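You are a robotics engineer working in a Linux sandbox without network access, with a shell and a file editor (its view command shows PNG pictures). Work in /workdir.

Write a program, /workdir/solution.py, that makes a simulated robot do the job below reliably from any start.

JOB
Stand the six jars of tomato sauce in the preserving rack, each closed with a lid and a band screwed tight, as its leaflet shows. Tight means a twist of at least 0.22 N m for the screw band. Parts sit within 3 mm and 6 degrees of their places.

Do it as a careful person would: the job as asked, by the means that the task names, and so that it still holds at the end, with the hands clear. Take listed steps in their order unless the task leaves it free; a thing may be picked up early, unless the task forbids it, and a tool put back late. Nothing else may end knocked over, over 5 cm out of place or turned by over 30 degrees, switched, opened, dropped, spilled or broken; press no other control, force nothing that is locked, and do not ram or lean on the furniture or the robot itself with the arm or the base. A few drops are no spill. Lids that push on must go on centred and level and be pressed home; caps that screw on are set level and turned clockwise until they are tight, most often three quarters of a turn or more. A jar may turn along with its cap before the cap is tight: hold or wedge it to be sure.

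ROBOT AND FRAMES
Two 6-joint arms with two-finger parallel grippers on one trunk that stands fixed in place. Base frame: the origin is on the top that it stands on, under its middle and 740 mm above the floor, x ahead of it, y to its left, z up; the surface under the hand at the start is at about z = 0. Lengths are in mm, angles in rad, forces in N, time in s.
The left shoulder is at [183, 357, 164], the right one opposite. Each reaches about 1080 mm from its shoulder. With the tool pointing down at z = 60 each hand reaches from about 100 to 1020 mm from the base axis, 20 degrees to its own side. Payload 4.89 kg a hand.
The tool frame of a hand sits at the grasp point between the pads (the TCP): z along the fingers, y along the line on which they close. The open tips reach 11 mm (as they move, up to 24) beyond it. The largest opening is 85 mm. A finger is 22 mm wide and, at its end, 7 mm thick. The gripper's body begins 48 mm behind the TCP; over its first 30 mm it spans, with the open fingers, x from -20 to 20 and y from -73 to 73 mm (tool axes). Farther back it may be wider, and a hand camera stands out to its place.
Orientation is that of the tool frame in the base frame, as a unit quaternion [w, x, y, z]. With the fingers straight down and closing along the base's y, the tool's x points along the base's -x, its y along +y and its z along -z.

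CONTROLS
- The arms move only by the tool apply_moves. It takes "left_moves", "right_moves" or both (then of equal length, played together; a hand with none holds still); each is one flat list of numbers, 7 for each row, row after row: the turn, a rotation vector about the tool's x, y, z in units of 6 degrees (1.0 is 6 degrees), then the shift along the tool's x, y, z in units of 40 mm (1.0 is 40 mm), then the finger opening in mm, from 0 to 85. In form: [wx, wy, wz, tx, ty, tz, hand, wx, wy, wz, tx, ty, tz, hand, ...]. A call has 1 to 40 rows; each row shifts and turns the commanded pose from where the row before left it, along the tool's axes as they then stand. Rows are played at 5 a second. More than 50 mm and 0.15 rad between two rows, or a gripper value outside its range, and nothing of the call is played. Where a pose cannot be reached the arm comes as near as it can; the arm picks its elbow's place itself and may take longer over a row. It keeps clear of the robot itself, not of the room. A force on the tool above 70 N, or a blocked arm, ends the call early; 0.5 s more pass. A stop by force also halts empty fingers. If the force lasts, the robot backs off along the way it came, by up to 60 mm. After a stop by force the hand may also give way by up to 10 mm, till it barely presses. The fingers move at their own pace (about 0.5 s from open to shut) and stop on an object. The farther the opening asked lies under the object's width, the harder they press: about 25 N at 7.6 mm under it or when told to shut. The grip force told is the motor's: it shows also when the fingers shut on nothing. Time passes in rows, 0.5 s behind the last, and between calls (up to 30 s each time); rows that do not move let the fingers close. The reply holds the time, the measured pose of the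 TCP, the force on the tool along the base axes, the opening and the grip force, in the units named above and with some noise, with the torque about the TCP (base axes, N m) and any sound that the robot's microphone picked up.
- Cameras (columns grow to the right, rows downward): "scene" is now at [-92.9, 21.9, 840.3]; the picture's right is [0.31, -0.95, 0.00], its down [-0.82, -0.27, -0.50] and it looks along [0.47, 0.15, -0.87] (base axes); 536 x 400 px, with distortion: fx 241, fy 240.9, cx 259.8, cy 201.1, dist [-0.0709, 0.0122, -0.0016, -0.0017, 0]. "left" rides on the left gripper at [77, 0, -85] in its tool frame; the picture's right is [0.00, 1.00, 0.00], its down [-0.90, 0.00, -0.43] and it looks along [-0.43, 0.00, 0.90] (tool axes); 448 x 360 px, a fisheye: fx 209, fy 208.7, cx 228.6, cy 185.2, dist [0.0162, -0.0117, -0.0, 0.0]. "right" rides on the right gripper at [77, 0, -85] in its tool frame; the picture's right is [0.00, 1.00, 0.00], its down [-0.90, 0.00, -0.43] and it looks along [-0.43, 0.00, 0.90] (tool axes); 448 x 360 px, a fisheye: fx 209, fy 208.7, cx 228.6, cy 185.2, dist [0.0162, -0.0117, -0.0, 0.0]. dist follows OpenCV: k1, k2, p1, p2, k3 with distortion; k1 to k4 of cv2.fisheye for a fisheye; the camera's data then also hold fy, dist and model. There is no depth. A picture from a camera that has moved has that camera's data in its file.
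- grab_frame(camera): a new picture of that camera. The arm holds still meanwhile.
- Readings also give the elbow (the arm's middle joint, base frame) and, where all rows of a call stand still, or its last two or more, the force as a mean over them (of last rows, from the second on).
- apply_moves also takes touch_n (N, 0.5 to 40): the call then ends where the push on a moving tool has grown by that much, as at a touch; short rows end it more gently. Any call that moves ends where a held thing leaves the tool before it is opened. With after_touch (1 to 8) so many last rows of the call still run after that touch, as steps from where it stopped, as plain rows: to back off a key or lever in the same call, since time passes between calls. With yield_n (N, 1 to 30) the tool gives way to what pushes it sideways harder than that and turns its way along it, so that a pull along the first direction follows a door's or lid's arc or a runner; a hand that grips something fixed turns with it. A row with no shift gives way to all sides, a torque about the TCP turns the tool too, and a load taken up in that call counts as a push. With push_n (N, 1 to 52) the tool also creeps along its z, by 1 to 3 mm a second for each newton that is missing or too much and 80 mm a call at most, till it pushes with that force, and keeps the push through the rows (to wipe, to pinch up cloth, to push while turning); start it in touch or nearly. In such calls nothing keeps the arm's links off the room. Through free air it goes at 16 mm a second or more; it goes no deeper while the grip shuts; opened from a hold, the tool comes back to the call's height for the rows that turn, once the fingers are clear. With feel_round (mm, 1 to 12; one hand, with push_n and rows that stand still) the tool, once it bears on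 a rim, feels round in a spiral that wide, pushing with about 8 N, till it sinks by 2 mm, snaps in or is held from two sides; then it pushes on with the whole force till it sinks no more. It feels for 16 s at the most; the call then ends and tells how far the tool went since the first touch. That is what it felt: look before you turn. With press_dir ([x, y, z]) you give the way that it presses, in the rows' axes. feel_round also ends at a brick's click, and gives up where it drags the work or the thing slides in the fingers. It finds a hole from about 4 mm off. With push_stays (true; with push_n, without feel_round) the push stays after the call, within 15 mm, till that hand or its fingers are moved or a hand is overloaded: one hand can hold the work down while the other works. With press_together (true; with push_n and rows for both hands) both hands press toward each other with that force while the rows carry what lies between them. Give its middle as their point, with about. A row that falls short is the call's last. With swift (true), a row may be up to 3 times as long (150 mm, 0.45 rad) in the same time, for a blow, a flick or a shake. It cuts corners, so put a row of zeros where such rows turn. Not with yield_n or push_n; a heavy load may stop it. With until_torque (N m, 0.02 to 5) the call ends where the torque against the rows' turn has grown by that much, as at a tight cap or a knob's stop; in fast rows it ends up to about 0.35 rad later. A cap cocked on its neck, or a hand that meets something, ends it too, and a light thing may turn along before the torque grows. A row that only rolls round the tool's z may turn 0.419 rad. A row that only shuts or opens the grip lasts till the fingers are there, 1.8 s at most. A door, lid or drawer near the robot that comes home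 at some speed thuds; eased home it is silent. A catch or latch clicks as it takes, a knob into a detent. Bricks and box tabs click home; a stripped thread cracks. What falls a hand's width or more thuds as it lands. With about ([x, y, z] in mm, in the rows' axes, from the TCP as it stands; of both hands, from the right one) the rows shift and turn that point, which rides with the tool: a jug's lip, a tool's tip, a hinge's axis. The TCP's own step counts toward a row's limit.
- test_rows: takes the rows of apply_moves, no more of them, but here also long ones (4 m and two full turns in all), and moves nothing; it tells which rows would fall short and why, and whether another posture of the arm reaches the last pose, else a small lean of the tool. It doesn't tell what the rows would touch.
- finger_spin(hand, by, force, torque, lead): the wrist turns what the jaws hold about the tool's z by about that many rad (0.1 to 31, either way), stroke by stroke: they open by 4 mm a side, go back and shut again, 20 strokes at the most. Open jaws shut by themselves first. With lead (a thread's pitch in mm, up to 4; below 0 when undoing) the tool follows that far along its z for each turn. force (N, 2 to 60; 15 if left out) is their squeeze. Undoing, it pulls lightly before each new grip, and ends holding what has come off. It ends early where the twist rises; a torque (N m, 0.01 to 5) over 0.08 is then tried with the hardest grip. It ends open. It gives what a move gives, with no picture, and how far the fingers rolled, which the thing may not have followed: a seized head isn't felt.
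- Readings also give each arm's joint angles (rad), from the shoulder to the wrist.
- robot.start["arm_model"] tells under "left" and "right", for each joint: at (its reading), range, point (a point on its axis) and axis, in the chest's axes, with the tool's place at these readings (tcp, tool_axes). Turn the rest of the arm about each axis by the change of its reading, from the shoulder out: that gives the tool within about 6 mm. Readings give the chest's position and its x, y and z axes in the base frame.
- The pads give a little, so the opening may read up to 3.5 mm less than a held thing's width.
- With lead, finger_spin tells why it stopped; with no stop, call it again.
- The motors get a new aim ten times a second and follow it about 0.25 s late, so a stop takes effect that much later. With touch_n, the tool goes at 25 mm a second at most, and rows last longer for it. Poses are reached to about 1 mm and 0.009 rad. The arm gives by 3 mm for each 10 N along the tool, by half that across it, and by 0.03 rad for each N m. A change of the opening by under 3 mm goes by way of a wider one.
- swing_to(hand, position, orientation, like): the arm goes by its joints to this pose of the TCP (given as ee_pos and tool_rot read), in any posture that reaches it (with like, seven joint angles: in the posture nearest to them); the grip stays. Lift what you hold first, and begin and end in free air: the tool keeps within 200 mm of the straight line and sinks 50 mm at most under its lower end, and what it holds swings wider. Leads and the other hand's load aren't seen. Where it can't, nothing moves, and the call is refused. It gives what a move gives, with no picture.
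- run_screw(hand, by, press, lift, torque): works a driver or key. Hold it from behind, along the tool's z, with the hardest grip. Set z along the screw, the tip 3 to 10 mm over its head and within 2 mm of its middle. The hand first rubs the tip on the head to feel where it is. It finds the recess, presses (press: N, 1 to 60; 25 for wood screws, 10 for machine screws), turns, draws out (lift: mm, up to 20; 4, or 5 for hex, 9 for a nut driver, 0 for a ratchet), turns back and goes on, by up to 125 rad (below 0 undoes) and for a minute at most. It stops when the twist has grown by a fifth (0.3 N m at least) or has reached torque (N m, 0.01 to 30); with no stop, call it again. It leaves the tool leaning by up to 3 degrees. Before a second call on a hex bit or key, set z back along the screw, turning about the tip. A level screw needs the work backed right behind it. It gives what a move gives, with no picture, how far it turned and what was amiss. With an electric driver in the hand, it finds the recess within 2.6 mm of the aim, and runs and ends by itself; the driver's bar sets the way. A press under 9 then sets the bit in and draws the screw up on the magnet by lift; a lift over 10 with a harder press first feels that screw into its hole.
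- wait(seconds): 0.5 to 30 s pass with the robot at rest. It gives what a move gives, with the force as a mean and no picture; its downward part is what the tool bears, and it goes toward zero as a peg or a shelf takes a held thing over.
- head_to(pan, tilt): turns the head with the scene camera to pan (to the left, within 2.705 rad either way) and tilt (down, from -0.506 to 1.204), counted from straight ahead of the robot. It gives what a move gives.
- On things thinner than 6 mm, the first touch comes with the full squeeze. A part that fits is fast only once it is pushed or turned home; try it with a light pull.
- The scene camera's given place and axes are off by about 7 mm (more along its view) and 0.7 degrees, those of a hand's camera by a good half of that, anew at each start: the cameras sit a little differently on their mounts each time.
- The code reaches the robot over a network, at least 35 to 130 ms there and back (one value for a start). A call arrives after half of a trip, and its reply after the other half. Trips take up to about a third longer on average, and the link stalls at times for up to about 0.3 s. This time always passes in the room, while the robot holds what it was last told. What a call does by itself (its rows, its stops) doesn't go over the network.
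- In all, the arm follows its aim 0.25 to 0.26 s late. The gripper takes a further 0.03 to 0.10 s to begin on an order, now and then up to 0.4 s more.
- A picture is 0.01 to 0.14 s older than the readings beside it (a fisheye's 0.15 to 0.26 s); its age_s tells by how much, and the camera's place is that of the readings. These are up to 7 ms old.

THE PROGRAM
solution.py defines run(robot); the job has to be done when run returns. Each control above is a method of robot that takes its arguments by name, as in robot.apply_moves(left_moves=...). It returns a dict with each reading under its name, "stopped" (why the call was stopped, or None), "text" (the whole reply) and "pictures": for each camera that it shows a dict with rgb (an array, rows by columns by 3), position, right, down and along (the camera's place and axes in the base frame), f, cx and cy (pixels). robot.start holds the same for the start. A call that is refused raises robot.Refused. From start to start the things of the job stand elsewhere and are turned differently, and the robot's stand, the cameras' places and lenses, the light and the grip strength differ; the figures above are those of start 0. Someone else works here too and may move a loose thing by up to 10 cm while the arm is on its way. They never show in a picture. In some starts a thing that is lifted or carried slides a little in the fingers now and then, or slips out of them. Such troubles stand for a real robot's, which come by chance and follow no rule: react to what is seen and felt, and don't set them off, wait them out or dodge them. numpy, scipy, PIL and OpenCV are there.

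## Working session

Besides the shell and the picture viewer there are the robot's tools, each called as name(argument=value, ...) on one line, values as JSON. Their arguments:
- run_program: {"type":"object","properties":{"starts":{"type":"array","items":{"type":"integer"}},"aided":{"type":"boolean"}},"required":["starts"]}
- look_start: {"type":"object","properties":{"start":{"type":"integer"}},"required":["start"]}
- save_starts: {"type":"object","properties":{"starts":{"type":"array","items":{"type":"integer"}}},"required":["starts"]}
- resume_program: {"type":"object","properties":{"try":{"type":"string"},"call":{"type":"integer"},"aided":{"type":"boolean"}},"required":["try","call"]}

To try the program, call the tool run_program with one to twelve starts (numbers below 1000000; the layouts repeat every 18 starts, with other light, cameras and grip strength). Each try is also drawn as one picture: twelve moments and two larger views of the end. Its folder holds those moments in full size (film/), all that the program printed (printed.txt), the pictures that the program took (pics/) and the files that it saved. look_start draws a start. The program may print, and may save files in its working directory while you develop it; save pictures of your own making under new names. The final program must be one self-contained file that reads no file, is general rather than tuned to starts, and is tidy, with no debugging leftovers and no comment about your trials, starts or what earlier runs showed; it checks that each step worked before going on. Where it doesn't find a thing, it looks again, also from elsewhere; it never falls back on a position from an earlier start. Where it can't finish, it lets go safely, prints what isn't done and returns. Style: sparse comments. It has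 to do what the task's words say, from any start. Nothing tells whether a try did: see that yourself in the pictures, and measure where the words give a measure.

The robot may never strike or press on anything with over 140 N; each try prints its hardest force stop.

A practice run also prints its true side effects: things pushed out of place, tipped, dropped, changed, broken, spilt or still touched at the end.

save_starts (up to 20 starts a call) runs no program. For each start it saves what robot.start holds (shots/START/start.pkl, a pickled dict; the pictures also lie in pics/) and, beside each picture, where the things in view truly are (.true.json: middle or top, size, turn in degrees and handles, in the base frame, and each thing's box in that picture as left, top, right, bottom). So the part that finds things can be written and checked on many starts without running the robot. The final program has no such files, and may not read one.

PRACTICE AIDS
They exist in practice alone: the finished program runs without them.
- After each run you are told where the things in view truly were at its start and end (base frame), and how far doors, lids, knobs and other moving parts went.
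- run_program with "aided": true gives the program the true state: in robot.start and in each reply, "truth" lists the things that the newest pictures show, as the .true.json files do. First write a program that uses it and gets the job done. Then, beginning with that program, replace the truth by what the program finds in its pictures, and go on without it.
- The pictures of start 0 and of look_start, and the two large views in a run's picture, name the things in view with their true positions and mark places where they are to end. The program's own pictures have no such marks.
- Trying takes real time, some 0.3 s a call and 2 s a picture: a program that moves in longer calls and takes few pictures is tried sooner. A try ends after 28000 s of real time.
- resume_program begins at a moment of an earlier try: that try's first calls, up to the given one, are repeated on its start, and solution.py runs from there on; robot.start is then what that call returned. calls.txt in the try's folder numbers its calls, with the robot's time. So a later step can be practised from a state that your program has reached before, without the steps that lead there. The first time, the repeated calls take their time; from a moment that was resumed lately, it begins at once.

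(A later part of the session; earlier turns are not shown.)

```bash
cd /workdir && cat src/c_arm.py src/e_plan.py
```

```text
# ---------------------------------------------------------------- arms and room
# A pose is (x, y, z, yaw, pitch). At yaw 0 the hand's camera is on the side toward -x;
# a pitch leans the fingers about their closing line.

SHOULDER_Z, UPPER_ARM, FOREARM, SIDESTEP, WRIST_LINK, HAND_LENGTH = 164., 425., 392., 134., 100., 242.
MOST_SPIN = 2.95
MARGIN = 14.
NO_LOAD = np.zeros((0, 4))


def frames(poses):
    poses = np.asarray(poses, float)
    c, s, cp, sp = np.cos(poses[..., 3]), np.sin(poses[..., 3]), np.cos(poses[..., 4]), np.sin(poses[..., 4])
    return np.stack([np.stack([-c * cp, -s * cp, sp], -1), np.stack([-s, c, 0 * c], -1),
                     np.stack([-c * sp, -s * sp, -cp], -1)], -1)


def raised(pose, by):
    return pose + np.array([0, 0, by, 0, 0])


def line(a, b, step=45., turn=0.14):
    count = max(np.linalg.norm(b[:3] - a[:3]) / step, np.linalg.norm(b[3:] - a[3:]) / turn, 1)
    return np.linspace(a, b, int(np.ceil(count - 1e-6)) + 1)


def hand_balls(opening):
    half = opening / 2
    balls = [(0, 0, -200, 42), (0, 0, -160, 42), (0, 0, -120, 45), (0, 0, -88, 38), (-42, 0, -85, 18),
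             (50, 0, -103, 14), (81, 0, -93, 22)]
    for side in (-1, 1):
        balls += [(5, side * (half + 4), 13, 6), (-5, side * (half + 4), 13, 6), (0, side * (half + 6), -3, 11),
                  (0, side * (half + 17), -28, 17), (0, side * (half / 2 + 30), -62, 22), (0, side * 16, -66, 22)]
    return np.array(balls, float)


class Arm:
    def __init__(self, name, base):
        self.name, self.base, self.side = name, np.array([base[0], base[1], 0.]), np.sign(base[1])
        self.pose = self.aim = None
        self.opening = 85.
        self.drop()

    def take(self, part, position, axes):
        """Notes where in the hand the part is; the fingers have centred it between them."""
        kind = part.kind
        self.held, self.held_pitch = part, self.pose[4]
        self.foot = (part.at - position) @ axes * [1, 0, 1]
        shell = np.vstack([circle(kind.radius - 8, z, 8) for z in np.arange(8, kind.height, 27)])
        self.load = np.column_stack([self.foot + shell @ axes, np.full(len(shell), 9)])

    def drop(self):
        self.held, self.held_pitch, self.foot, self.load = None, 0., None, NO_LOAD

    def bearing(self, wrist):
        away = wrist[..., :2] - self.base[:2]
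        out = np.sqrt(np.maximum((away ** 2).sum(-1) - SIDESTEP ** 2, 1.))
        return np.arctan2(away[..., 1], away[..., 0]) + self.side * np.arctan2(SIDESTEP, out), out

    def unwound(self, poses):
        """The same poses with the yaw on the turn that the wrist can reach."""
        poses = np.array(poses, float)
        bearing, _ = self.bearing(poses[..., :3] - HAND_LENGTH * frames(poses)[..., 2])
        poses[..., 3] = bearing + wrap(poses[..., 3] - bearing)
        return poses

    def parked(self, outward):
        bearing = self.side * outward
        ahead, inward = unit(bearing), unit(bearing - self.side * np.pi / 2)
        return np.array([*(self.base[:2] + 300 * ahead + SIDESTEP * inward), 680, bearing, 0])

    def body(self, poses, opening=None, load=None):
        """Balls (x, y, z, radius) round the links and round the hand, and which poses the joints allow."""
        axes = frames(poses)
        fingers = axes[..., 2]
        wrist = poses[:, :3] - HAND_LENGTH * fingers
        bearing, out = self.bearing(wrist)
        ahead = np.column_stack([unit(bearing), 0 * bearing])
        inward = self.side * np.cross(ahead, UP)
        link = np.cross(np.cross(ahead, UP), fingers)
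        link /= np.linalg.norm(link, axis=1, keepdims=True)
        reach = out - WRIST_LINK * (link * ahead).sum(1)
        rise = wrist[:, 2] - WRIST_LINK * link[:, 2] - SHOULDER_Z
        span = np.hypot(reach, rise)
        lean = np.arctan2(reach, rise) - np.arccos(np.clip(
            (UPPER_ARM ** 2 + span ** 2 - FOREARM ** 2) / (2 * UPPER_ARM * span), -1, 1))
        spin = np.arctan2((axes[..., 1] * link).sum(1), -(axes[..., 0] * link).sum(1))
        allowed = ((span > 160) & (span < 805) & (out > 60) & (np.abs(spin) < MOST_SPIN)
                   & (np.abs(bearing) < 2.3) & (np.abs(poses[:, 3] - bearing) < np.pi + .3))

        shoulder = self.base + SHOULDER_Z * UP + 0 * ahead
        elbow = shoulder + UPPER_ARM * (np.sin(lean)[:, None] * ahead + np.cos(lean)[:, None] * UP)
        bend = wrist - WRIST_LINK * link - SIDESTEP * inward
        links = [(shoulder + z * UP, 0, r) for z, r in ((-140, 78), (-70, 62), (15, 66))]
        links += [(shoulder, 85, 62), (shoulder, 160, 66)]
        links += [(shoulder + (elbow - shoulder) * t, 138, 52) for t in np.linspace(.15, .85, 6)]
        links += [(elbow, 160, 66), (elbow, 85, 60), (elbow, 10, 62)]
        links += [(elbow + (bend - elbow) * t, 7, 45) for t in np.linspace(.17, .85, 5)]
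        links += [(bend, 0, 52), (bend, 65, 42), (bend - 10 * link, SIDESTEP, 52), (wrist, 0, 54)]
        links = np.stack([np.column_stack([at + aside * inward, np.full(len(at), r)]) for at, aside, r in links], 1)

        balls = np.vstack([hand_balls(self.opening if opening is None else opening),
                           self.load if load is None else load])
        centres = poses[:, None, :3] + balls[:, :3] @ axes.transpose(0, 2, 1)
        hand = np.concatenate([centres, np.broadcast_to(balls[:, 3:], centres.shape[:2] + (1,))], -1)
        return links, hand, allowed


def gap(a, b):
    between = np.linalg.norm(a[..., :, None, :3] - b[..., None, :, :3], axis=-1)
    return (between - a[..., :, None, 3] - b[..., None, :, 3]).min((-1, -2))


class Room:
    CELL = 10.
    X, Y = np.arange(-150., 900., CELL), np.arange(-900., 1300., CELL)
    POLE = np.array([[0, 0, 54, 50], [-25, 0, 36, 900], [12, 0, 36, 145], [46, 0, 37, 145]], float)

    def __init__(self):
        self.left_wall = self.back_wall = 0.
        self.set_heights(np.zeros((len(self.X), len(self.Y))))

    def set_heights(self, heights):
        self.heights = heights
        free = (np.arange(40) * self.CELL)[None, None] >= heights[..., None]
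        self.distance = (ndimage.distance_transform_edt(free) - .5) * self.CELL

    def clearance(self, balls, posts):
        """Least room round each set of balls; posts are upright cylinders (x, y, radius, top)."""
        centre, radius = balls[..., :3], balls[..., 3]
        cell = (centre - [self.X[0], self.Y[0], 0]) / self.CELL
        room = ndimage.map_coordinates(self.distance, np.moveaxis(cell, -1, 0), order=1, mode='nearest')
        room = np.minimum(room, np.minimum(self.left_wall - centre[..., 1], self.back_wall - centre[..., 0]))
        posts = np.vstack([self.POLE, *posts])
        beside = np.maximum(apart(centre[..., None, :], posts) - posts[:, 2], 0)
        above = np.maximum(centre[..., 2:] - posts[:, 3], 0)
        return (np.minimum(room, np.hypot(beside, above).min(-1)) - radius).min(-1)


def find_route(start, goal, stops, clearance, toll):
    """The cheapest chain of straight, clear moves from start to goal by way of any of the stops."""
    nodes = np.vstack([start, goal, stops])
    room = clearance(nodes)
    keep = np.r_[True, True, room[2:] > MARGIN]
    nodes, need = nodes[keep], np.minimum(room[keep] - 1.5, MARGIN)
    if room[1] < 0:
        return None
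    steps = nodes[:, None] - nodes[None]
    cost = np.hypot(np.linalg.norm(steps[..., :3], axis=-1), 250 * np.linalg.norm(steps[..., 3:], axis=-1)) + 40
    if toll:
        cost *= 1 + np.mean([toll(nodes[None] + share * steps) for share in np.linspace(.04, .96, 12)], 0)
    clear = set()
    for _ in range(600):
        before = sparse.csgraph.dijkstra(cost, indices=0, return_predecessors=True)[1]
        if before[1] < 0:
            return None
        chain = [1]
        while chain[0]:
            chain.insert(0, before[chain[0]])
        for a, b in zip(chain, chain[1:]):
            if (a, b) not in clear:
                poses = line(nodes[a], nodes[b], 18, .12)
                way = np.linalg.norm(poses[:, None, :3] - nodes[[a, b], :3], axis=-1)
                if (clearance(poses) < np.minimum((need[[a, b]] + .08 * way).min(1), MARGIN)).any():
                    cost[a, b] = cost[b, a] = 0
                    break
                clear.add((a, b))
        else:
            return nodes[chain]
    return None



# ---------------------------------------------------------------- planning

@dataclass(frozen=True)
class Grip:
    """How a kind of part is held; heights are those of its foot, except z, which is counted from there."""
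    depth: float
    z: float
    wide: float
    loose: float
    entry: float
    seat: float
    steepest_on_bench: float
    steepest_in_rack: float


GRIPS = {JAR: Grip(depth=12, z=50, wide=70, loose=59, entry=20, seat=4, steepest_on_bench=1, steepest_in_rack=.7),
         LID: Grip(depth=19, z=11.5, wide=62, loose=54, entry=74, seat=68, steepest_on_bench=.7, steepest_in_rack=.5),
         BAND: Grip(depth=17, z=17, wide=70, loose=59, entry=83, seat=69, steepest_on_bench=1, steepest_in_rack=0)}
STEPS = (JAR, LID, BAND)
PITCHES = (0, .25, .45, .65, .95, -.25, -.45, -.65, -.9)
PARKS = (0, -.9, .8, 1.5)
FINGER_TIP, FINGER_SIDE = 22., 11.
TRAVEL_Z, ARM_GAP, LEAST_ROOM, YAW_STEP = 135., 28., 3., np.pi / 12


@dataclass(eq=False)
class Part:
    kind: Kind
    at: np.ndarray
    sightings: list = None


@dataclass(eq=False)
class Place:
    at: np.ndarray
    slot: int = None


@dataclass(eq=False)
class Transfer:
    cost: float
    arm: Arm
    park: float
    part: Part
    pick: np.ndarray
    place: Place


def holding(kind, foot, yaw, pitch):
    """The pose in which the fingers hold a part whose foot is here."""
    grip = GRIPS[kind]
    z = max(grip.z, 4 + (FINGER_TIP - grip.depth) * np.cos(pitch) + FINGER_SIDE * abs(np.sin(pitch)))
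    return np.r_[foot + z * UP - grip.depth * frames([0, 0, 0, yaw, pitch])[:, 2], yaw, pitch]


class Planner:
    """Knows what stands where and finds grasps and routes that keep clear of it."""

    def __init__(self, driver):
        self.driver, self.room, self.rack, self.parts = driver, Room(), Rack(), []
        self.random, self.tried = np.random.default_rng(0), []

    def posts(self, without=None):
        posts = [[*part.at[:2], part.kind.radius, part.kind.height] for part in self.parts if part is not without]
        return posts + ([] if self.rack.at is None else self.rack.posts(getattr(without, 'slot', None)))

    def clearance(self, arm, idle=None, without=None, **hand):
        """A function that tells how much room the arm has in each of some poses."""
        other, posts = self.driver.other(arm), self.posts(without)
        others = np.concatenate(other.body((other.pose if idle is None else idle)[None])[:2], 1)

        def room(poses):
            links, balls, allowed = arm.body(poses, **hand)
            links, balls = links[allowed], balls[allowed]
            moving = np.concatenate([links[:, 5:], balls], 1)
            result = np.full(len(poses), -99.)
            result[allowed] = np.min([self.room.clearance(moving, posts), gap(balls, links[:, :19]) - ARM_GAP,
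                                      gap(np.concatenate([links, balls], 1), others) - ARM_GAP], 0)
            return result
        return room

    def open_bench(self):
        """For each cell of the bench, how far off the nearest thing is."""
        cells = level_grid(Room.X, Room.Y, 10.)
        bases = [[*arm.base[:2], 100, 100] for arm in self.driver.arms]
        return self.room.clearance(np.dstack([cells, 0 * cells[..., 0]])[:, :, None], self.posts() + bases)

    def harm(self, arm):
        """A function that tells how bad it would be to lose the held part in each of some poses."""
        free, offset = self.open_bench(), frames(arm.pose) @ arm.foot

        def harm(poses):
            cell = (poses[..., :2] + offset[:2] - [Room.X[0], Room.Y[0]]) / Room.CELL
            beside = ndimage.map_coordinates(free, np.moveaxis(cell, -1, 0), order=1) - arm.held.kind.radius
            return 4 * np.clip(1 - beside / 9, 0, 1) + np.maximum(poses[..., 2] + offset[2] - 25, 0) / 80
        return harm

    def route(self, arm, goal):
        room, start = self.clearance(arm), arm.pose
        if room(goal[None])[0] < 0:
            note('no room', arm.name, goal, room(goal[None]))  #dev
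            return None
        harm, lowest = arm.held and self.harm(arm), min(start[2], goal[2])
        lifts = [raised(end, by) for end in (start, goal) for by in (25, 50, 90, 150, lowest - end[2])]
        for spread in (.7, 1.2, 2):
            share = self.random.random((130, 1))
            stops = start + share * (goal - start) + self.random.normal(0, spread, (130, 5)) * [110, 110, 70, .4, 0]
            stops[:, 2] = np.maximum(stops[:, 2], lowest)
            if arm.held:
                outward = stops[::2, :2] - self.rack.at[:2]
                stops[::2, :2] += outward * np.maximum(150 / apart(outward, [0, 0]) - 1, 0)[:, None]
            corners = find_route(start, goal, np.vstack([lifts, stops]), room, harm)
            if corners is not None and self.driver.reachable(arm, list(corners[1:])):
                return corners[1:]
            note('no route', arm.name, start, goal, room(np.array([start, goal])), corners)  #dev
        return None

    def hover(self, arm, pose):
        """The pose above this one, at travelling height if there is room."""
        poses = np.array([raised(pose, lift) for lift in np.linspace(55, max(TRAVEL_Z - pose[2], 55), 6)])
        return poses[np.cumprod(self.clearance(arm)(poses[1:]) > 8).sum()]

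    def viewpoint(self, arm, hover):
        """A pose a little behind this one, from which the camera looks down past the fingers and what they hold."""
        back = 68 if arm.held else np.clip(60 - 110 * hover[4], 0, 60)
        ways = ((1, 0), (1, .7), (1, -.7)) + (((1, 1.2), (1, -1.2)) if arm.held else ((.5, 0), (0, 0)))
        poses = np.array([hover + np.r_[back * share * unit(hover[3] + aside), up, 0, 0]
                          for share, aside in ways for up in (0, 25, 50, 80, 110)])
        merit = np.minimum(self.clearance(arm)(poses), 10) - .04 * np.arange(len(poses))
        return poses[np.argmax(merit - (.4 * self.harm(arm)(poses) if arm.held else 0))]

    def holds(self, arm, kind, target, pitches, idle=None):
        """For each pitch, the best pose for holding a part of this kind at the target, and its cost."""
        grip, slot = GRIPS[kind], getattr(target, 'slot', None)
        turns = np.arange(24) * YAW_STEP
        outward = 0 if slot is None else self.rack.turn + slot * np.pi / 3
        foot = target.at if slot is None else target.at + grip.seat * UP
        poses = arm.unwound([holding(kind, foot, outward + turn, pitch) for pitch, turn in product(pitches, turns)])
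        room = self.clearance(arm, idle, target, opening=grip.wide if slot is None else grip.loose, load=NO_LOAD)
        least = room(poses)
        steepest = grip.steepest_on_bench if slot is None else grip.steepest_in_rack
        least[np.abs(poses[:, 4]) > steepest] = 0
        for lift in (20, 55):
            open_ = least > LEAST_ROOM
            least[open_] = np.minimum(least[open_], room(raised(poses[open_], lift)))
        least = least.reshape(len(pitches), -1)
        cost = np.where(least > LEAST_ROOM, 30 / np.clip(least, LEAST_ROOM, 30), np.inf)
        cost += .15 * np.abs(poses[:, 3] - arm.bearing(poses)[0]).reshape(cost.shape) + 2 * np.abs(pitches)[:, None]
        for tried in (pose for *what, pose in self.tried if what == [arm, kind]):
            cost += 10 * (np.abs(poses - tried) < [20, 20, 20, .45, .1]).all(1).reshape(cost.shape)
        if slot is not None:
            cost += .6 * (1 - np.cos(turns))
        if slot is not None and kind is BAND:
            steps = np.cumprod([np.roll(least, k, 1) > LEAST_ROOM for k in range(1, 9)], 0).sum(0)
            cost = np.where(steps > 2, cost + .5 * (8 - steps), np.inf)
        return poses.reshape(len(pitches), -1, 5)[np.arange(len(pitches)), cost.argmin(1)], cost.min(1)

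    def slots(self, kind):
        return [Place(self.rack.ring(slot), slot) for slot, count in enumerate(self.rack.filled)
                if count == STEPS.index(kind)]

    def spots(self, near):
        """Free places on the bench, the nearest first."""
        cells = level_grid(Room.X, Room.Y)[self.open_bench() > 62]
        cells = cells[(cells[:, 0] >= 120) & (cells[:, 0] < 640)]
        spots = []
        for cell in cells[np.argsort(apart(cells, near))]:
            if all(apart(cell, spot.at) > 55 for spot in spots):
                spots.append(Place(cell))
        return spots[:24]

    def idle(self, arm, park):
        """The other arm's pose when it is parked like this, if there is room for that."""
        other = self.driver.other(arm)
        pose = other.parked(park)
        balls = np.concatenate(other.body(pose[None])[:2], 1)[:, 5:]
        return pose if self.room.clearance(balls, [])[0] > MARGIN else None

    def transfer(self, parts, places, pitches, parks):
        """The cheapest way to take one of the parts to one of the places in a single grasp."""
        for park in parks:
            found = []
            for arm in self.driver.arms:
                idle = self.idle(arm, park)
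                if idle is None:
                    continue
                picks = [(part, *self.holds(arm, part.kind, part, pitches, idle)) for part in parts]
                picks = [pick for pick in picks if np.isfinite(pick[2]).any()]
                puts = [(place, self.holds(arm, parts[0].kind, place, pitches, idle)[1]) for place in places if picks]
                for (part, poses, taking), (place, putting) in product(picks, puts):
                    cost = taking + putting + apart(part.at, place.at) / 200 + 1.5 * (arm.pose[2] > 500)
                    if np.isfinite(cost.min()):
                        found.append(Transfer(cost.min(), arm, park, part, poses[cost.argmin()], place))
            if found:
                return min(found, key=lambda transfer: transfer.cost)
        return None

    def next_transfer(self, kind):
        """Takes a part straight to the rack where it can, and else to a spot from which it can."""
        parts, slots = [part for part in self.parts if part.kind is kind], self.slots(kind)
        if not parts:
            raise Trouble(f'no loose {kind.name} is to be seen')
        direct = self.transfer(parts, slots, (0,), PARKS[:1]) or self.transfer(parts, slots, PITCHES, PARKS)
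        if direct:
            return direct
        spots = self.spots((parts[0].at + self.rack.at) / 2)
        for pitches, parks in (((0,), PARKS[:1]), (PITCHES, PARKS)):
            for spot in spots:
                if self.transfer([Part(kind, spot.at)], slots, pitches, parks):
                    relay = self.transfer(parts, [spot], PITCHES, PARKS)
                    if relay:
                        return relay
        raise Trouble(f'no {kind.name} can be brought to the rack')

    def turner(self, slot):
        """The arm that can best turn the band in this ring, and where the other one is to wait."""
        for park, arm in product(PARKS, sorted(self.driver.arms, key=lambda arm: arm.pose[2])):
            idle = self.idle(arm, park)
            if idle is not None and np.isfinite(self.holds(arm, BAND, Place(self.rack.ring(slot), slot), (0,), idle)[1]):
                return arm, park
        raise Trouble('there is no room to turn a band')

    def sweep(self, arm, slot, pose):
        """The widest range of yaws, highest first, through which the upright hand can turn at this place."""
        poses = np.tile(pose, (60, 1))
        poses[:, 3] = arm.bearing(pose)[0] + np.linspace(2.9, -2.9, 60)
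        runs, count = ndimage.label(self.clearance(arm, without=Place(pose, slot))(poses) > 1)
        if not count:
            raise Trouble('there is no room to turn the band')
        yaws = poses[runs == np.bincount(runs)[1:].argmax() + 1, 3]
        return yaws[0], yaws[-1]
```

```bash
cd /workdir && cat src/f_job.py
```

```text
# ---------------------------------------------------------------- the job

THREAD_LEAD, BAND_TOP, TIGHT, TORQUE_NOISE, HARD_PRESS = 4., 85., .22, .04, 52.
TIP_OPENING, TIP_LENGTH, SIDE_GIVE = 28., 23.5, .15
CARRY_HEIGHT, CLOSE_LOOKS, MOST_TRIES = 26., 3, 7


class Job:
    def __init__(self, robot):
        self.robot, self.driver = robot, Driver(robot)
        self.planner = Planner(self.driver)
        self.room, self.rack = self.planner.room, self.planner.rack
        self.mounts = {arm.name: np.zeros(6) for arm in self.driver.arms}
        self.close_looks = dict.fromkeys(self.mounts, 0)
        self.tints, self.landmarks, self.band_tops, self.tight = {}, [], {}, set()

    def picture(self, arm):
        self.driver.move(arm, [arm.pose] * 2)
        return View(self.robot.grab_frame(camera=arm.name)['pictures'][arm.name], self.mounts[arm.name])

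    def look(self, arm):
        view = self.picture(arm)
        classify(view, self.tints[arm.name])
        return view

    def reach(self, arm, goal):
        """Goes to the goal if there is a way."""
        self.driver.catch_up(arm)
        corners = self.planner.route(arm, arm.unwound(goal))
        if corners is not None:
            self.driver.follow(arm, corners, 45 if arm.held is None else 30)
        return corners is not None

    def go(self, arm, goal):
        if not self.reach(arm, goal):
            raise Trouble(f'the {arm.name} hand finds no way')

    def park(self, arm, bearing=0.):
        goal = arm.parked(bearing)
        if np.linalg.norm(arm.pose[:3] - goal[:3]) > 10 and not self.reach(arm, goal):
            other = self.driver.other(arm)
            self.go(other, other.parked(0))
            self.go(arm, goal)

    def first_glance(self):
        view = View(self.robot.start['pictures']['scene'], np.zeros(6))
        classify(view, wood_tint([view]))
        for arm in self.driver.arms:
            blank_out(view, np.concatenate(arm.body(arm.pose[None])[:2], 1)[0])
        left_wall, self.room.back_wall = find_walls(bare_bench(view), 10)
        self.room.left_wall = max(left_wall, self.driver.arms[0].base[1] + 100)

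    def tour(self, shift):
        """Pictures of the whole bench from both hands."""
        self.room.set_heights(np.where(level_grid(Room.X, Room.Y)[..., 0] > 420, 240., 110.))
        stations = {'left': ((540, 230, -1.), (330, 240, 1.2), (520, 560, 1.3), (290, 520, -1.4)),
                    'right': ((540, 800, 1.), (300, 700, -.9), (330, 1000, 1.3))}
        views = []
        for arm in self.driver.arms:
            self.park(self.driver.other(arm))
            self.driver.grip(arm, 85.)
            own = [self.picture(arm)] if arm.pose[2] > 500 else []
            for x, from_wall, yaw in stations[arm.name]:
                y = np.clip(self.room.left_wall - from_wall, -400, arm.base[1] + 560)
                if self.reach(arm, np.r_[np.array([x, y]) + self.planner.random.normal(0, shift, 2), 340, yaw, .3]):
                    own.append(self.picture(arm))
                    classify(own[-1], wood_tint(own))
                    self.room.left_wall = max(self.room.left_wall, find_walls(bare_bench(own[-1]))[0])
            if not own:
                raise Trouble(f'the {arm.name} hand gets no view of the bench')
            self.tints[arm.name] = wood_tint(own)
            for view in own:
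                classify(view, self.tints[arm.name])
            views += own
        return views

    def survey(self, shift=0.):
        """Finds the rack, the loose parts and whatever else is in the way."""
        views, rack = self.tour(shift), self.rack
        kinds = STEPS if any(rack.filled) else (*STEPS, RACK)
        groups = gather([seen for view in views for kind in kinds for seen in detect(view, kind)])
        if not self.landmarks and len(groups) > 5:
            calibrate(groups, list(self.mounts.values()))
            groups = gather([seen for view in views for kind in kinds for seen in detect(view, kind)])
            calibrate(groups, list(self.mounts.values()))
        self.landmarks += groups
        found = [Part(group[0].kind, np.median([seen.again() for seen in group], 0), group) for group in groups]
        rack.at = next((part.at for part in found if part.kind is RACK), rack.at)
        if rack.at is None or not any(rack.locate(view)
                                      for view in sorted(views, key=lambda view: apart(view.position, rack.at))):
            raise Trouble('the rack is not to be seen')
        loose = [[part for part in found if part.kind is kind and apart(part.at, rack.at) > 110] for kind in STEPS]
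        self.planner.parts = [part for step, parts in enumerate(loose)
                              for part in parts[:sum(count <= step for count in rack.filled)]]
        bare = np.any([bare_bench(view) for view in views], 0)
        known = [post[:3] for post in self.planner.posts()] + [[*arm.base[:2], 100] for arm in self.driver.arms]
        self.room.left_wall, self.room.back_wall = find_walls(bare)
        self.room.set_heights(guess_heights(bare, np.array(known + [[0, 0, 66]]) + [0, 0, 24]))
        note('survey', len(views), self.room.left_wall, self.room.back_wall, rack.at, np.degrees(rack.turn), [sum(p.kind is k for p in self.planner.parts) for k in STEPS], *self.mounts.values())  #dev

    def refine_mounts(self, arm, view):
        """Adds what a hand sees from close by to the calibration of its camera."""
        if self.close_looks[arm.name] < CLOSE_LOOKS:
            self.close_looks[arm.name] += 1
            for part in self.planner.parts:
                seen = fit(view, part.kind, part.at, 3)
                if part.sightings and seen and seen.support > .6 and apart(seen.at, part.at) < 4:
                    part.sightings.append(seen)
            calibrate(self.landmarks, list(self.mounts.values()))

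    def find_rack(self, arm):
        self.driver.rise(arm, 200)
        for aside in (0, 1, -1, 2, -2):
            yaw = arm.bearing(self.rack.at)[0] + aside
            if self.reach(arm, np.r_[self.rack.at[:2] + 77 * unit(yaw), 270, yaw, arm.pose[4]]):
                view = self.look(arm)
                if self.rack.locate(view):
                    note('rack found', self.rack.at, np.degrees(self.rack.turn))  #dev
                    return view
        raise Trouble('the rack is not to be seen')

    def holds_well(self, arm):
        return abs(self.driver.read(arm, 'opening') - 2 * arm.held.kind.radius + .6) < 2.8

    def check_grip(self, arm):
        if not self.holds_well(arm):
            raise Trouble(f'the {arm.held.kind.name} has slipped in the fingers')

    def pick(self, arm, part, pose):
        driver, kind, grip = self.driver, part.kind, GRIPS[part.kind]
        self.planner.tried.append((arm, kind, pose))
        arm.opening = grip.wide
        self.go(arm, self.planner.viewpoint(arm, self.planner.hover(arm, pose)))
        view = self.look(arm)
        self.refine_mounts(arm, view)
        at, sure = search(lambda places: outline_match(view, kind, places), part.at, 8.4)
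        note('pick', kind.name, part.at, at - part.at, sure, truth_error(kind, at))  #dev
        if sure < SURE or apart(at, part.at) > 8:
            raise Trouble(f'a {kind.name} is no longer where it was')
        part.at, part.sightings = at, None
        pose = holding(kind, part.at, *pose[3:])
        self.go(arm, self.planner.hover(arm, pose))
        driver.follow(arm, [raised(pose, kind.height - grip.z + 17)], 25)
        view = self.look(arm)
        at, sure = search(lambda places: outline_match(view, kind, places), part.at, 8.4)
        note('last', kind.name, at - part.at, sure, truth_error(kind, at))  #dev
        if sure < .15 or apart(at, part.at) > 8:
            raise Trouble(f'a {kind.name} is no longer between the fingers')
        driver.follow(arm, [pose], 15)
        driver.settle(arm, pose)
        driver.grip(arm, 2 * kind.radius - 14)
        driver.move(arm, [pose] * 2)
        self.planner.parts.remove(part)
        arm.take(part, *driver.measured(arm))
        note('took', driver.read(arm, 'opening'), driver.read(arm, 'finger_force'), driver.read(arm, 'ft_force'), arm.foot)  #dev
        if not self.holds_well(arm):
            self.let_go(arm)
            raise Trouble(f'the fingers have missed a {kind.name}')
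        driver.rise(arm, pose[2] + CARRY_HEIGHT, 16)
        self.check_grip(arm)

    def over(self, arm, foot, pose):
        """The pose, turned like this one, that brings the held part's foot to this place."""
        return np.r_[foot - frames(pose) @ arm.foot, pose[3:]]

    def lower(self, arm, pose, entry):
        """Lowers the held part till it stands; pose is where that should be, entry how far above it may catch."""
        driver = self.driver
        self.go(arm, raised(pose, entry + 14))
        driver.follow(arm, [raised(pose, entry + 4)])
        driver.settle(arm, raised(pose, entry + 4))
        high = driver.touch(arm, pose[2] - 9, 5) - pose[2]
        if high > entry - 3:
            high = driver.touch(arm, pose[2] - 9, 14) - pose[2]
        if high > entry - 3:
            driver.feel_in(arm)
            high = driver.touch(arm, pose[2] - 9, 5) - pose[2]
        note('lowered', high, driver.read(arm, 'ee_pos') - pose[:3])  #dev
        self.check_grip(arm)
        if not -9 < high <= entry - 3:
            raise Trouble(f'the {arm.held.kind.name} does not go into its place')

    def let_go(self, arm):
        """Opens the hand, rises clear and returns where the part's foot was left."""
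        position, axes = self.driver.measured(arm)
        foot = position + axes @ arm.foot
        self.driver.grip(arm, GRIPS[arm.held.kind].loose)
        arm.drop()
        self.driver.rise(arm, self.planner.hover(arm, arm.pose)[2], 20)
        return foot * [1, 1, 0]

    def set_down(self, arm, spots):
        """Stands the held part on the first of the spots that it can be brought to, or else where it is."""
        part = arm.held
        for spot in spots:
            poses, cost = self.planner.holds(arm, part.kind, spot, (arm.held_pitch,))
            if np.isfinite(cost[0]) and self.reach(arm, self.over(arm, spot.at + 32 * UP, poses[0])):
                break
        self.driver.touch(arm, self.over(arm, -6 * UP, arm.pose)[2], 5)
        part.at = self.let_go(arm)
        self.planner.parts.append(part)

    def aim_at_slot(self, arm):
        """Brings the held part up to the rack and measures the place where it is to go."""
        kind, grip, overviews = arm.held.kind, GRIPS[arm.held.kind], []
        for _ in range(3):
            options = [(place, *self.planner.holds(arm, kind, place, (arm.held_pitch,)))
                       for place in self.planner.slots(kind)]
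            place, poses, cost = min(options, key=lambda option: option[2][0] + apart(option[0].at, arm.pose) / 200)
            if not np.isfinite(cost[0]):
                break
            self.go(arm, self.planner.viewpoint(arm, raised(poses[0], grip.entry - grip.seat + 14)))
            self.check_grip(arm)
            for view in (self.look(arm), *overviews):
                at = self.rack.measure(view, place.slot)
                note('seat', place.slot, poses[0], arm.pose, at is not None and (at - place.at, truth_error(kind, at, True)))  #dev
                if at is not None:
                    self.planner.tried.append((arm, kind, poses[0]))
                    return place.slot, self.over(arm, at + grip.seat * UP, poses[0])
            overviews = [self.find_rack(arm)]
        raise Trouble(f'no place in the rack is found for the {kind.name}')

    def fit_part(self, arm):
        kind, grip = arm.held.kind, GRIPS[arm.held.kind]
        slot, pose = self.aim_at_slot(arm)
        self.lower(arm, pose, grip.entry - grip.seat)
        if kind is BAND:
            self.start_thread(arm, slot)
        self.rack.fill(slot, self.let_go(arm))
        if kind is LID:
            self.press_lid(arm, slot)

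    def press_lid(self, arm, slot):
        driver = self.driver
        corner = frames(arm.pose) @ [-FINGER_SIDE * np.sign(round(arm.pose[4], 1)), 0, TIP_LENGTH]
        pose = np.r_[self.rack.jar(slot) + (GRIPS[LID].seat + LID.height) * UP - corner, arm.pose[3:]]
        arm.opening = 16.
        driver.follow(arm, [raised(pose, 11)])
        high = driver.touch(arm, pose[2] - 6, 12) - pose[2]
        note('lid pressed', high)  #dev
        driver.rise(arm, pose[2] + 35, 12)
        if not -3 < high < 3:
            raise Trouble('a lid does not sit home')

    def start_thread(self, arm, slot):
        """Turns the held band onto the thread as far as there is room."""
        driver = self.driver
        poses = arm.pose - np.arange(1, 25)[:, None] * [0, 0, 0, .1, 0]
        room = self.planner.clearance(arm, without=Place(arm.pose, slot), opening=GRIPS[BAND].loose, load=NO_LOAD)
        driver.roll(arm, -.1 * np.cumprod(room(poses) > 1).sum(), .2, push_n=6)
        driver.catch_up(arm)
        self.band_tops[slot] = arm.pose[2] - arm.foot[2] + BAND.height
        note('started', arm.pose, self.band_tops[slot], driver.read(arm, 'ft_force'), driver.read(arm, 'ft_torque'))  #dev

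    def twist_hard(self, arm, room):
        """Holds the jar fast by pressing it onto the rack, and turns; True once the band has taken the full twist."""
        driver, level, twists, tight = self.driver, arm.pose[2], [], False
        for push, turn in [(18, 0), (35, 0), (HARD_PRESS, 0)] + [(HARD_PRESS, .3)] * int(min(room, 3.1) / .3):
            relieved = arm.pose + np.r_[SIDE_GIVE * driver.read(arm, 'ft_force')[:2], 0, 0, 0]
            stopped = driver.play(arm, np.linspace(relieved, relieved - [0, 0, 0, turn, 0], 5), push_n=push)
            note('twist', push, turn, driver.read(arm, 'ft_torque'), driver.read(arm, 'ft_force'), driver.read(arm, 'ee_pos'), driver.read(arm, 'opening'))  #dev
            if stopped or driver.read(arm, 'ee_pos')[2] < level - 7:
                break
            twists.append(driver.read(arm, 'ft_torque')[2])
            tight = any(np.mean(twists[-n:]) > TIGHT + TORQUE_NOISE / n ** .5 for n in range(3, len(twists) - 2))
            if tight:
                break
        driver.play(arm, [arm.pose] * 3, push_n=8)
        return tight

    def screw_down(self, arm, slot):
        """Turns the band by its top with the fingertips, first lightly till it is down, then hard."""
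        driver = self.driver
        above = np.r_[self.rack.jar(slot) + (BAND_TOP + TIP_LENGTH + 16) * UP, 0, 0]
        arm.opening = TIP_OPENING
        first, last = self.planner.sweep(arm, slot, raised(above, -19))
        above[3] = first
        if apart(arm.pose, above) > 5 or not last - .1 < arm.pose[3] < first + .1 or abs(arm.pose[4]) > .05:
            self.go(arm, above)
        for _ in range(10):
            driver.follow(arm, [np.r_[above[:3], arm.pose[3], 0]])
            driver.roll(arm, first - arm.pose[3])
            at = self.rack.measure(self.look(arm), slot, band_top=self.band_tops[slot])
            note('band seen', slot, at is not None and (at[:2] - above[:2], truth_error(BAND, at, True)))  #dev
            if at is None:
                raise Trouble('a band is not where it was put')
            above[:2] = at[:2]
            near = raised(above, self.band_tops[slot] - BAND_TOP - 11)
            driver.follow(arm, [near])
            driver.settle(arm, near)
            top = driver.touch(arm, above[2] - 22) - TIP_LENGTH
            note('band top', top, first - last, driver.read(arm, 'ee_pos')[:2] - at[:2])  #dev
            if not BAND_TOP - 3 < top < BAND_TOP + 8:
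                raise Trouble('a band is not on its thread')
            if top > BAND_TOP + 1:
                turn = 2 * np.pi * (top - BAND_TOP) / THREAD_LEAD + .4
                driver.roll(arm, -min(turn, first - last), .3, push_n=8)
                note('ran', turn, driver.read(arm, 'ee_pos'), driver.read(arm, 'ft_force'), driver.read(arm, 'ft_torque'))  #dev
                top = driver.read(arm, 'ee_pos')[2] - TIP_LENGTH
            elif self.twist_hard(arm, first - last):
                self.tight.add(slot)
            self.band_tops[slot] = top
            driver.catch_up(arm)
            driver.rise(arm, above[2], 8)
            if slot in self.tight:
                return
        raise Trouble('a band does not get tight')

    def next_step(self):
        """Does the next thing that the leaflet asks for."""
        untight = [slot for slot in self.band_tops if slot not in self.tight]
        if untight:
            arm, park = self.planner.turner(untight[0])
            self.park(self.driver.other(arm), park)
            self.screw_down(arm, untight[0])
            return
        transfer = self.planner.next_transfer(STEPS[min(self.rack.filled)])
        arm = transfer.arm
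        note('transfer', arm.name, transfer.park, transfer.cost, transfer.pick, transfer.place)  #dev
        self.park(self.driver.other(arm), transfer.park)
        self.pick(arm, transfer.part, transfer.pick)
        if transfer.place.slot is None:
            self.set_down(arm, [transfer.place])
        else:
            self.fit_part(arm)

    def free_hands(self):
        """Sets down what is held and lifts the hands off the work."""
        for arm in self.driver.arms:
            self.driver.catch_up(arm)
            if arm.held and self.driver.read(arm, 'opening') > 2 * arm.held.kind.radius - 11:
                self.driver.rise(arm, arm.pose[2] + 25)
                self.set_down(arm, self.planner.spots(arm.pose))
            arm.drop()
            self.driver.rise(arm, TRAVEL_Z + 20, 12)

    def work(self):
        self.first_glance()
        tries, sure = 0, False
        while len(self.tight) < 6:
            progress = sum(self.rack.filled) + len(self.tight)
            try:
                if not sure:
                    self.free_hands()
                    self.survey(25. * (tries > 1))
                sure = True
                self.next_step()
            except (Trouble, self.robot.Refused) as trouble:
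                print(f'{trouble}; looking again')
                note('TROUBLE', trouble)  #dev
                sure = False
            tries = 0 if sum(self.rack.filled) + len(self.tight) > progress else tries + 1
            if tries > MOST_TRIES:
                raise Trouble('no further step succeeds')

    def finish(self):
        self.free_hands()
        for arm in sorted(self.driver.arms, key=lambda arm: arm.pose[2]):
            self.park(arm)


def run(robot):
    job = Job(robot)
    for stage in (job.work, job.finish):
        try:
            stage()
        except (Trouble, robot.Refused) as trouble:
            print(f'Giving up: {trouble}')
    missing = [f'{sum(count <= step for count in job.rack.filled)} {kind.name}s not fitted'
               for step, kind in enumerate(STEPS) if min(job.rack.filled) <= step]
    if len(job.tight) < 6:
        print('Not done:', ', '.join([*missing, f'{6 - len(job.tight)} bands not tight']))
    else:
        print('All six jars stand in the rack, closed and tight.')
```

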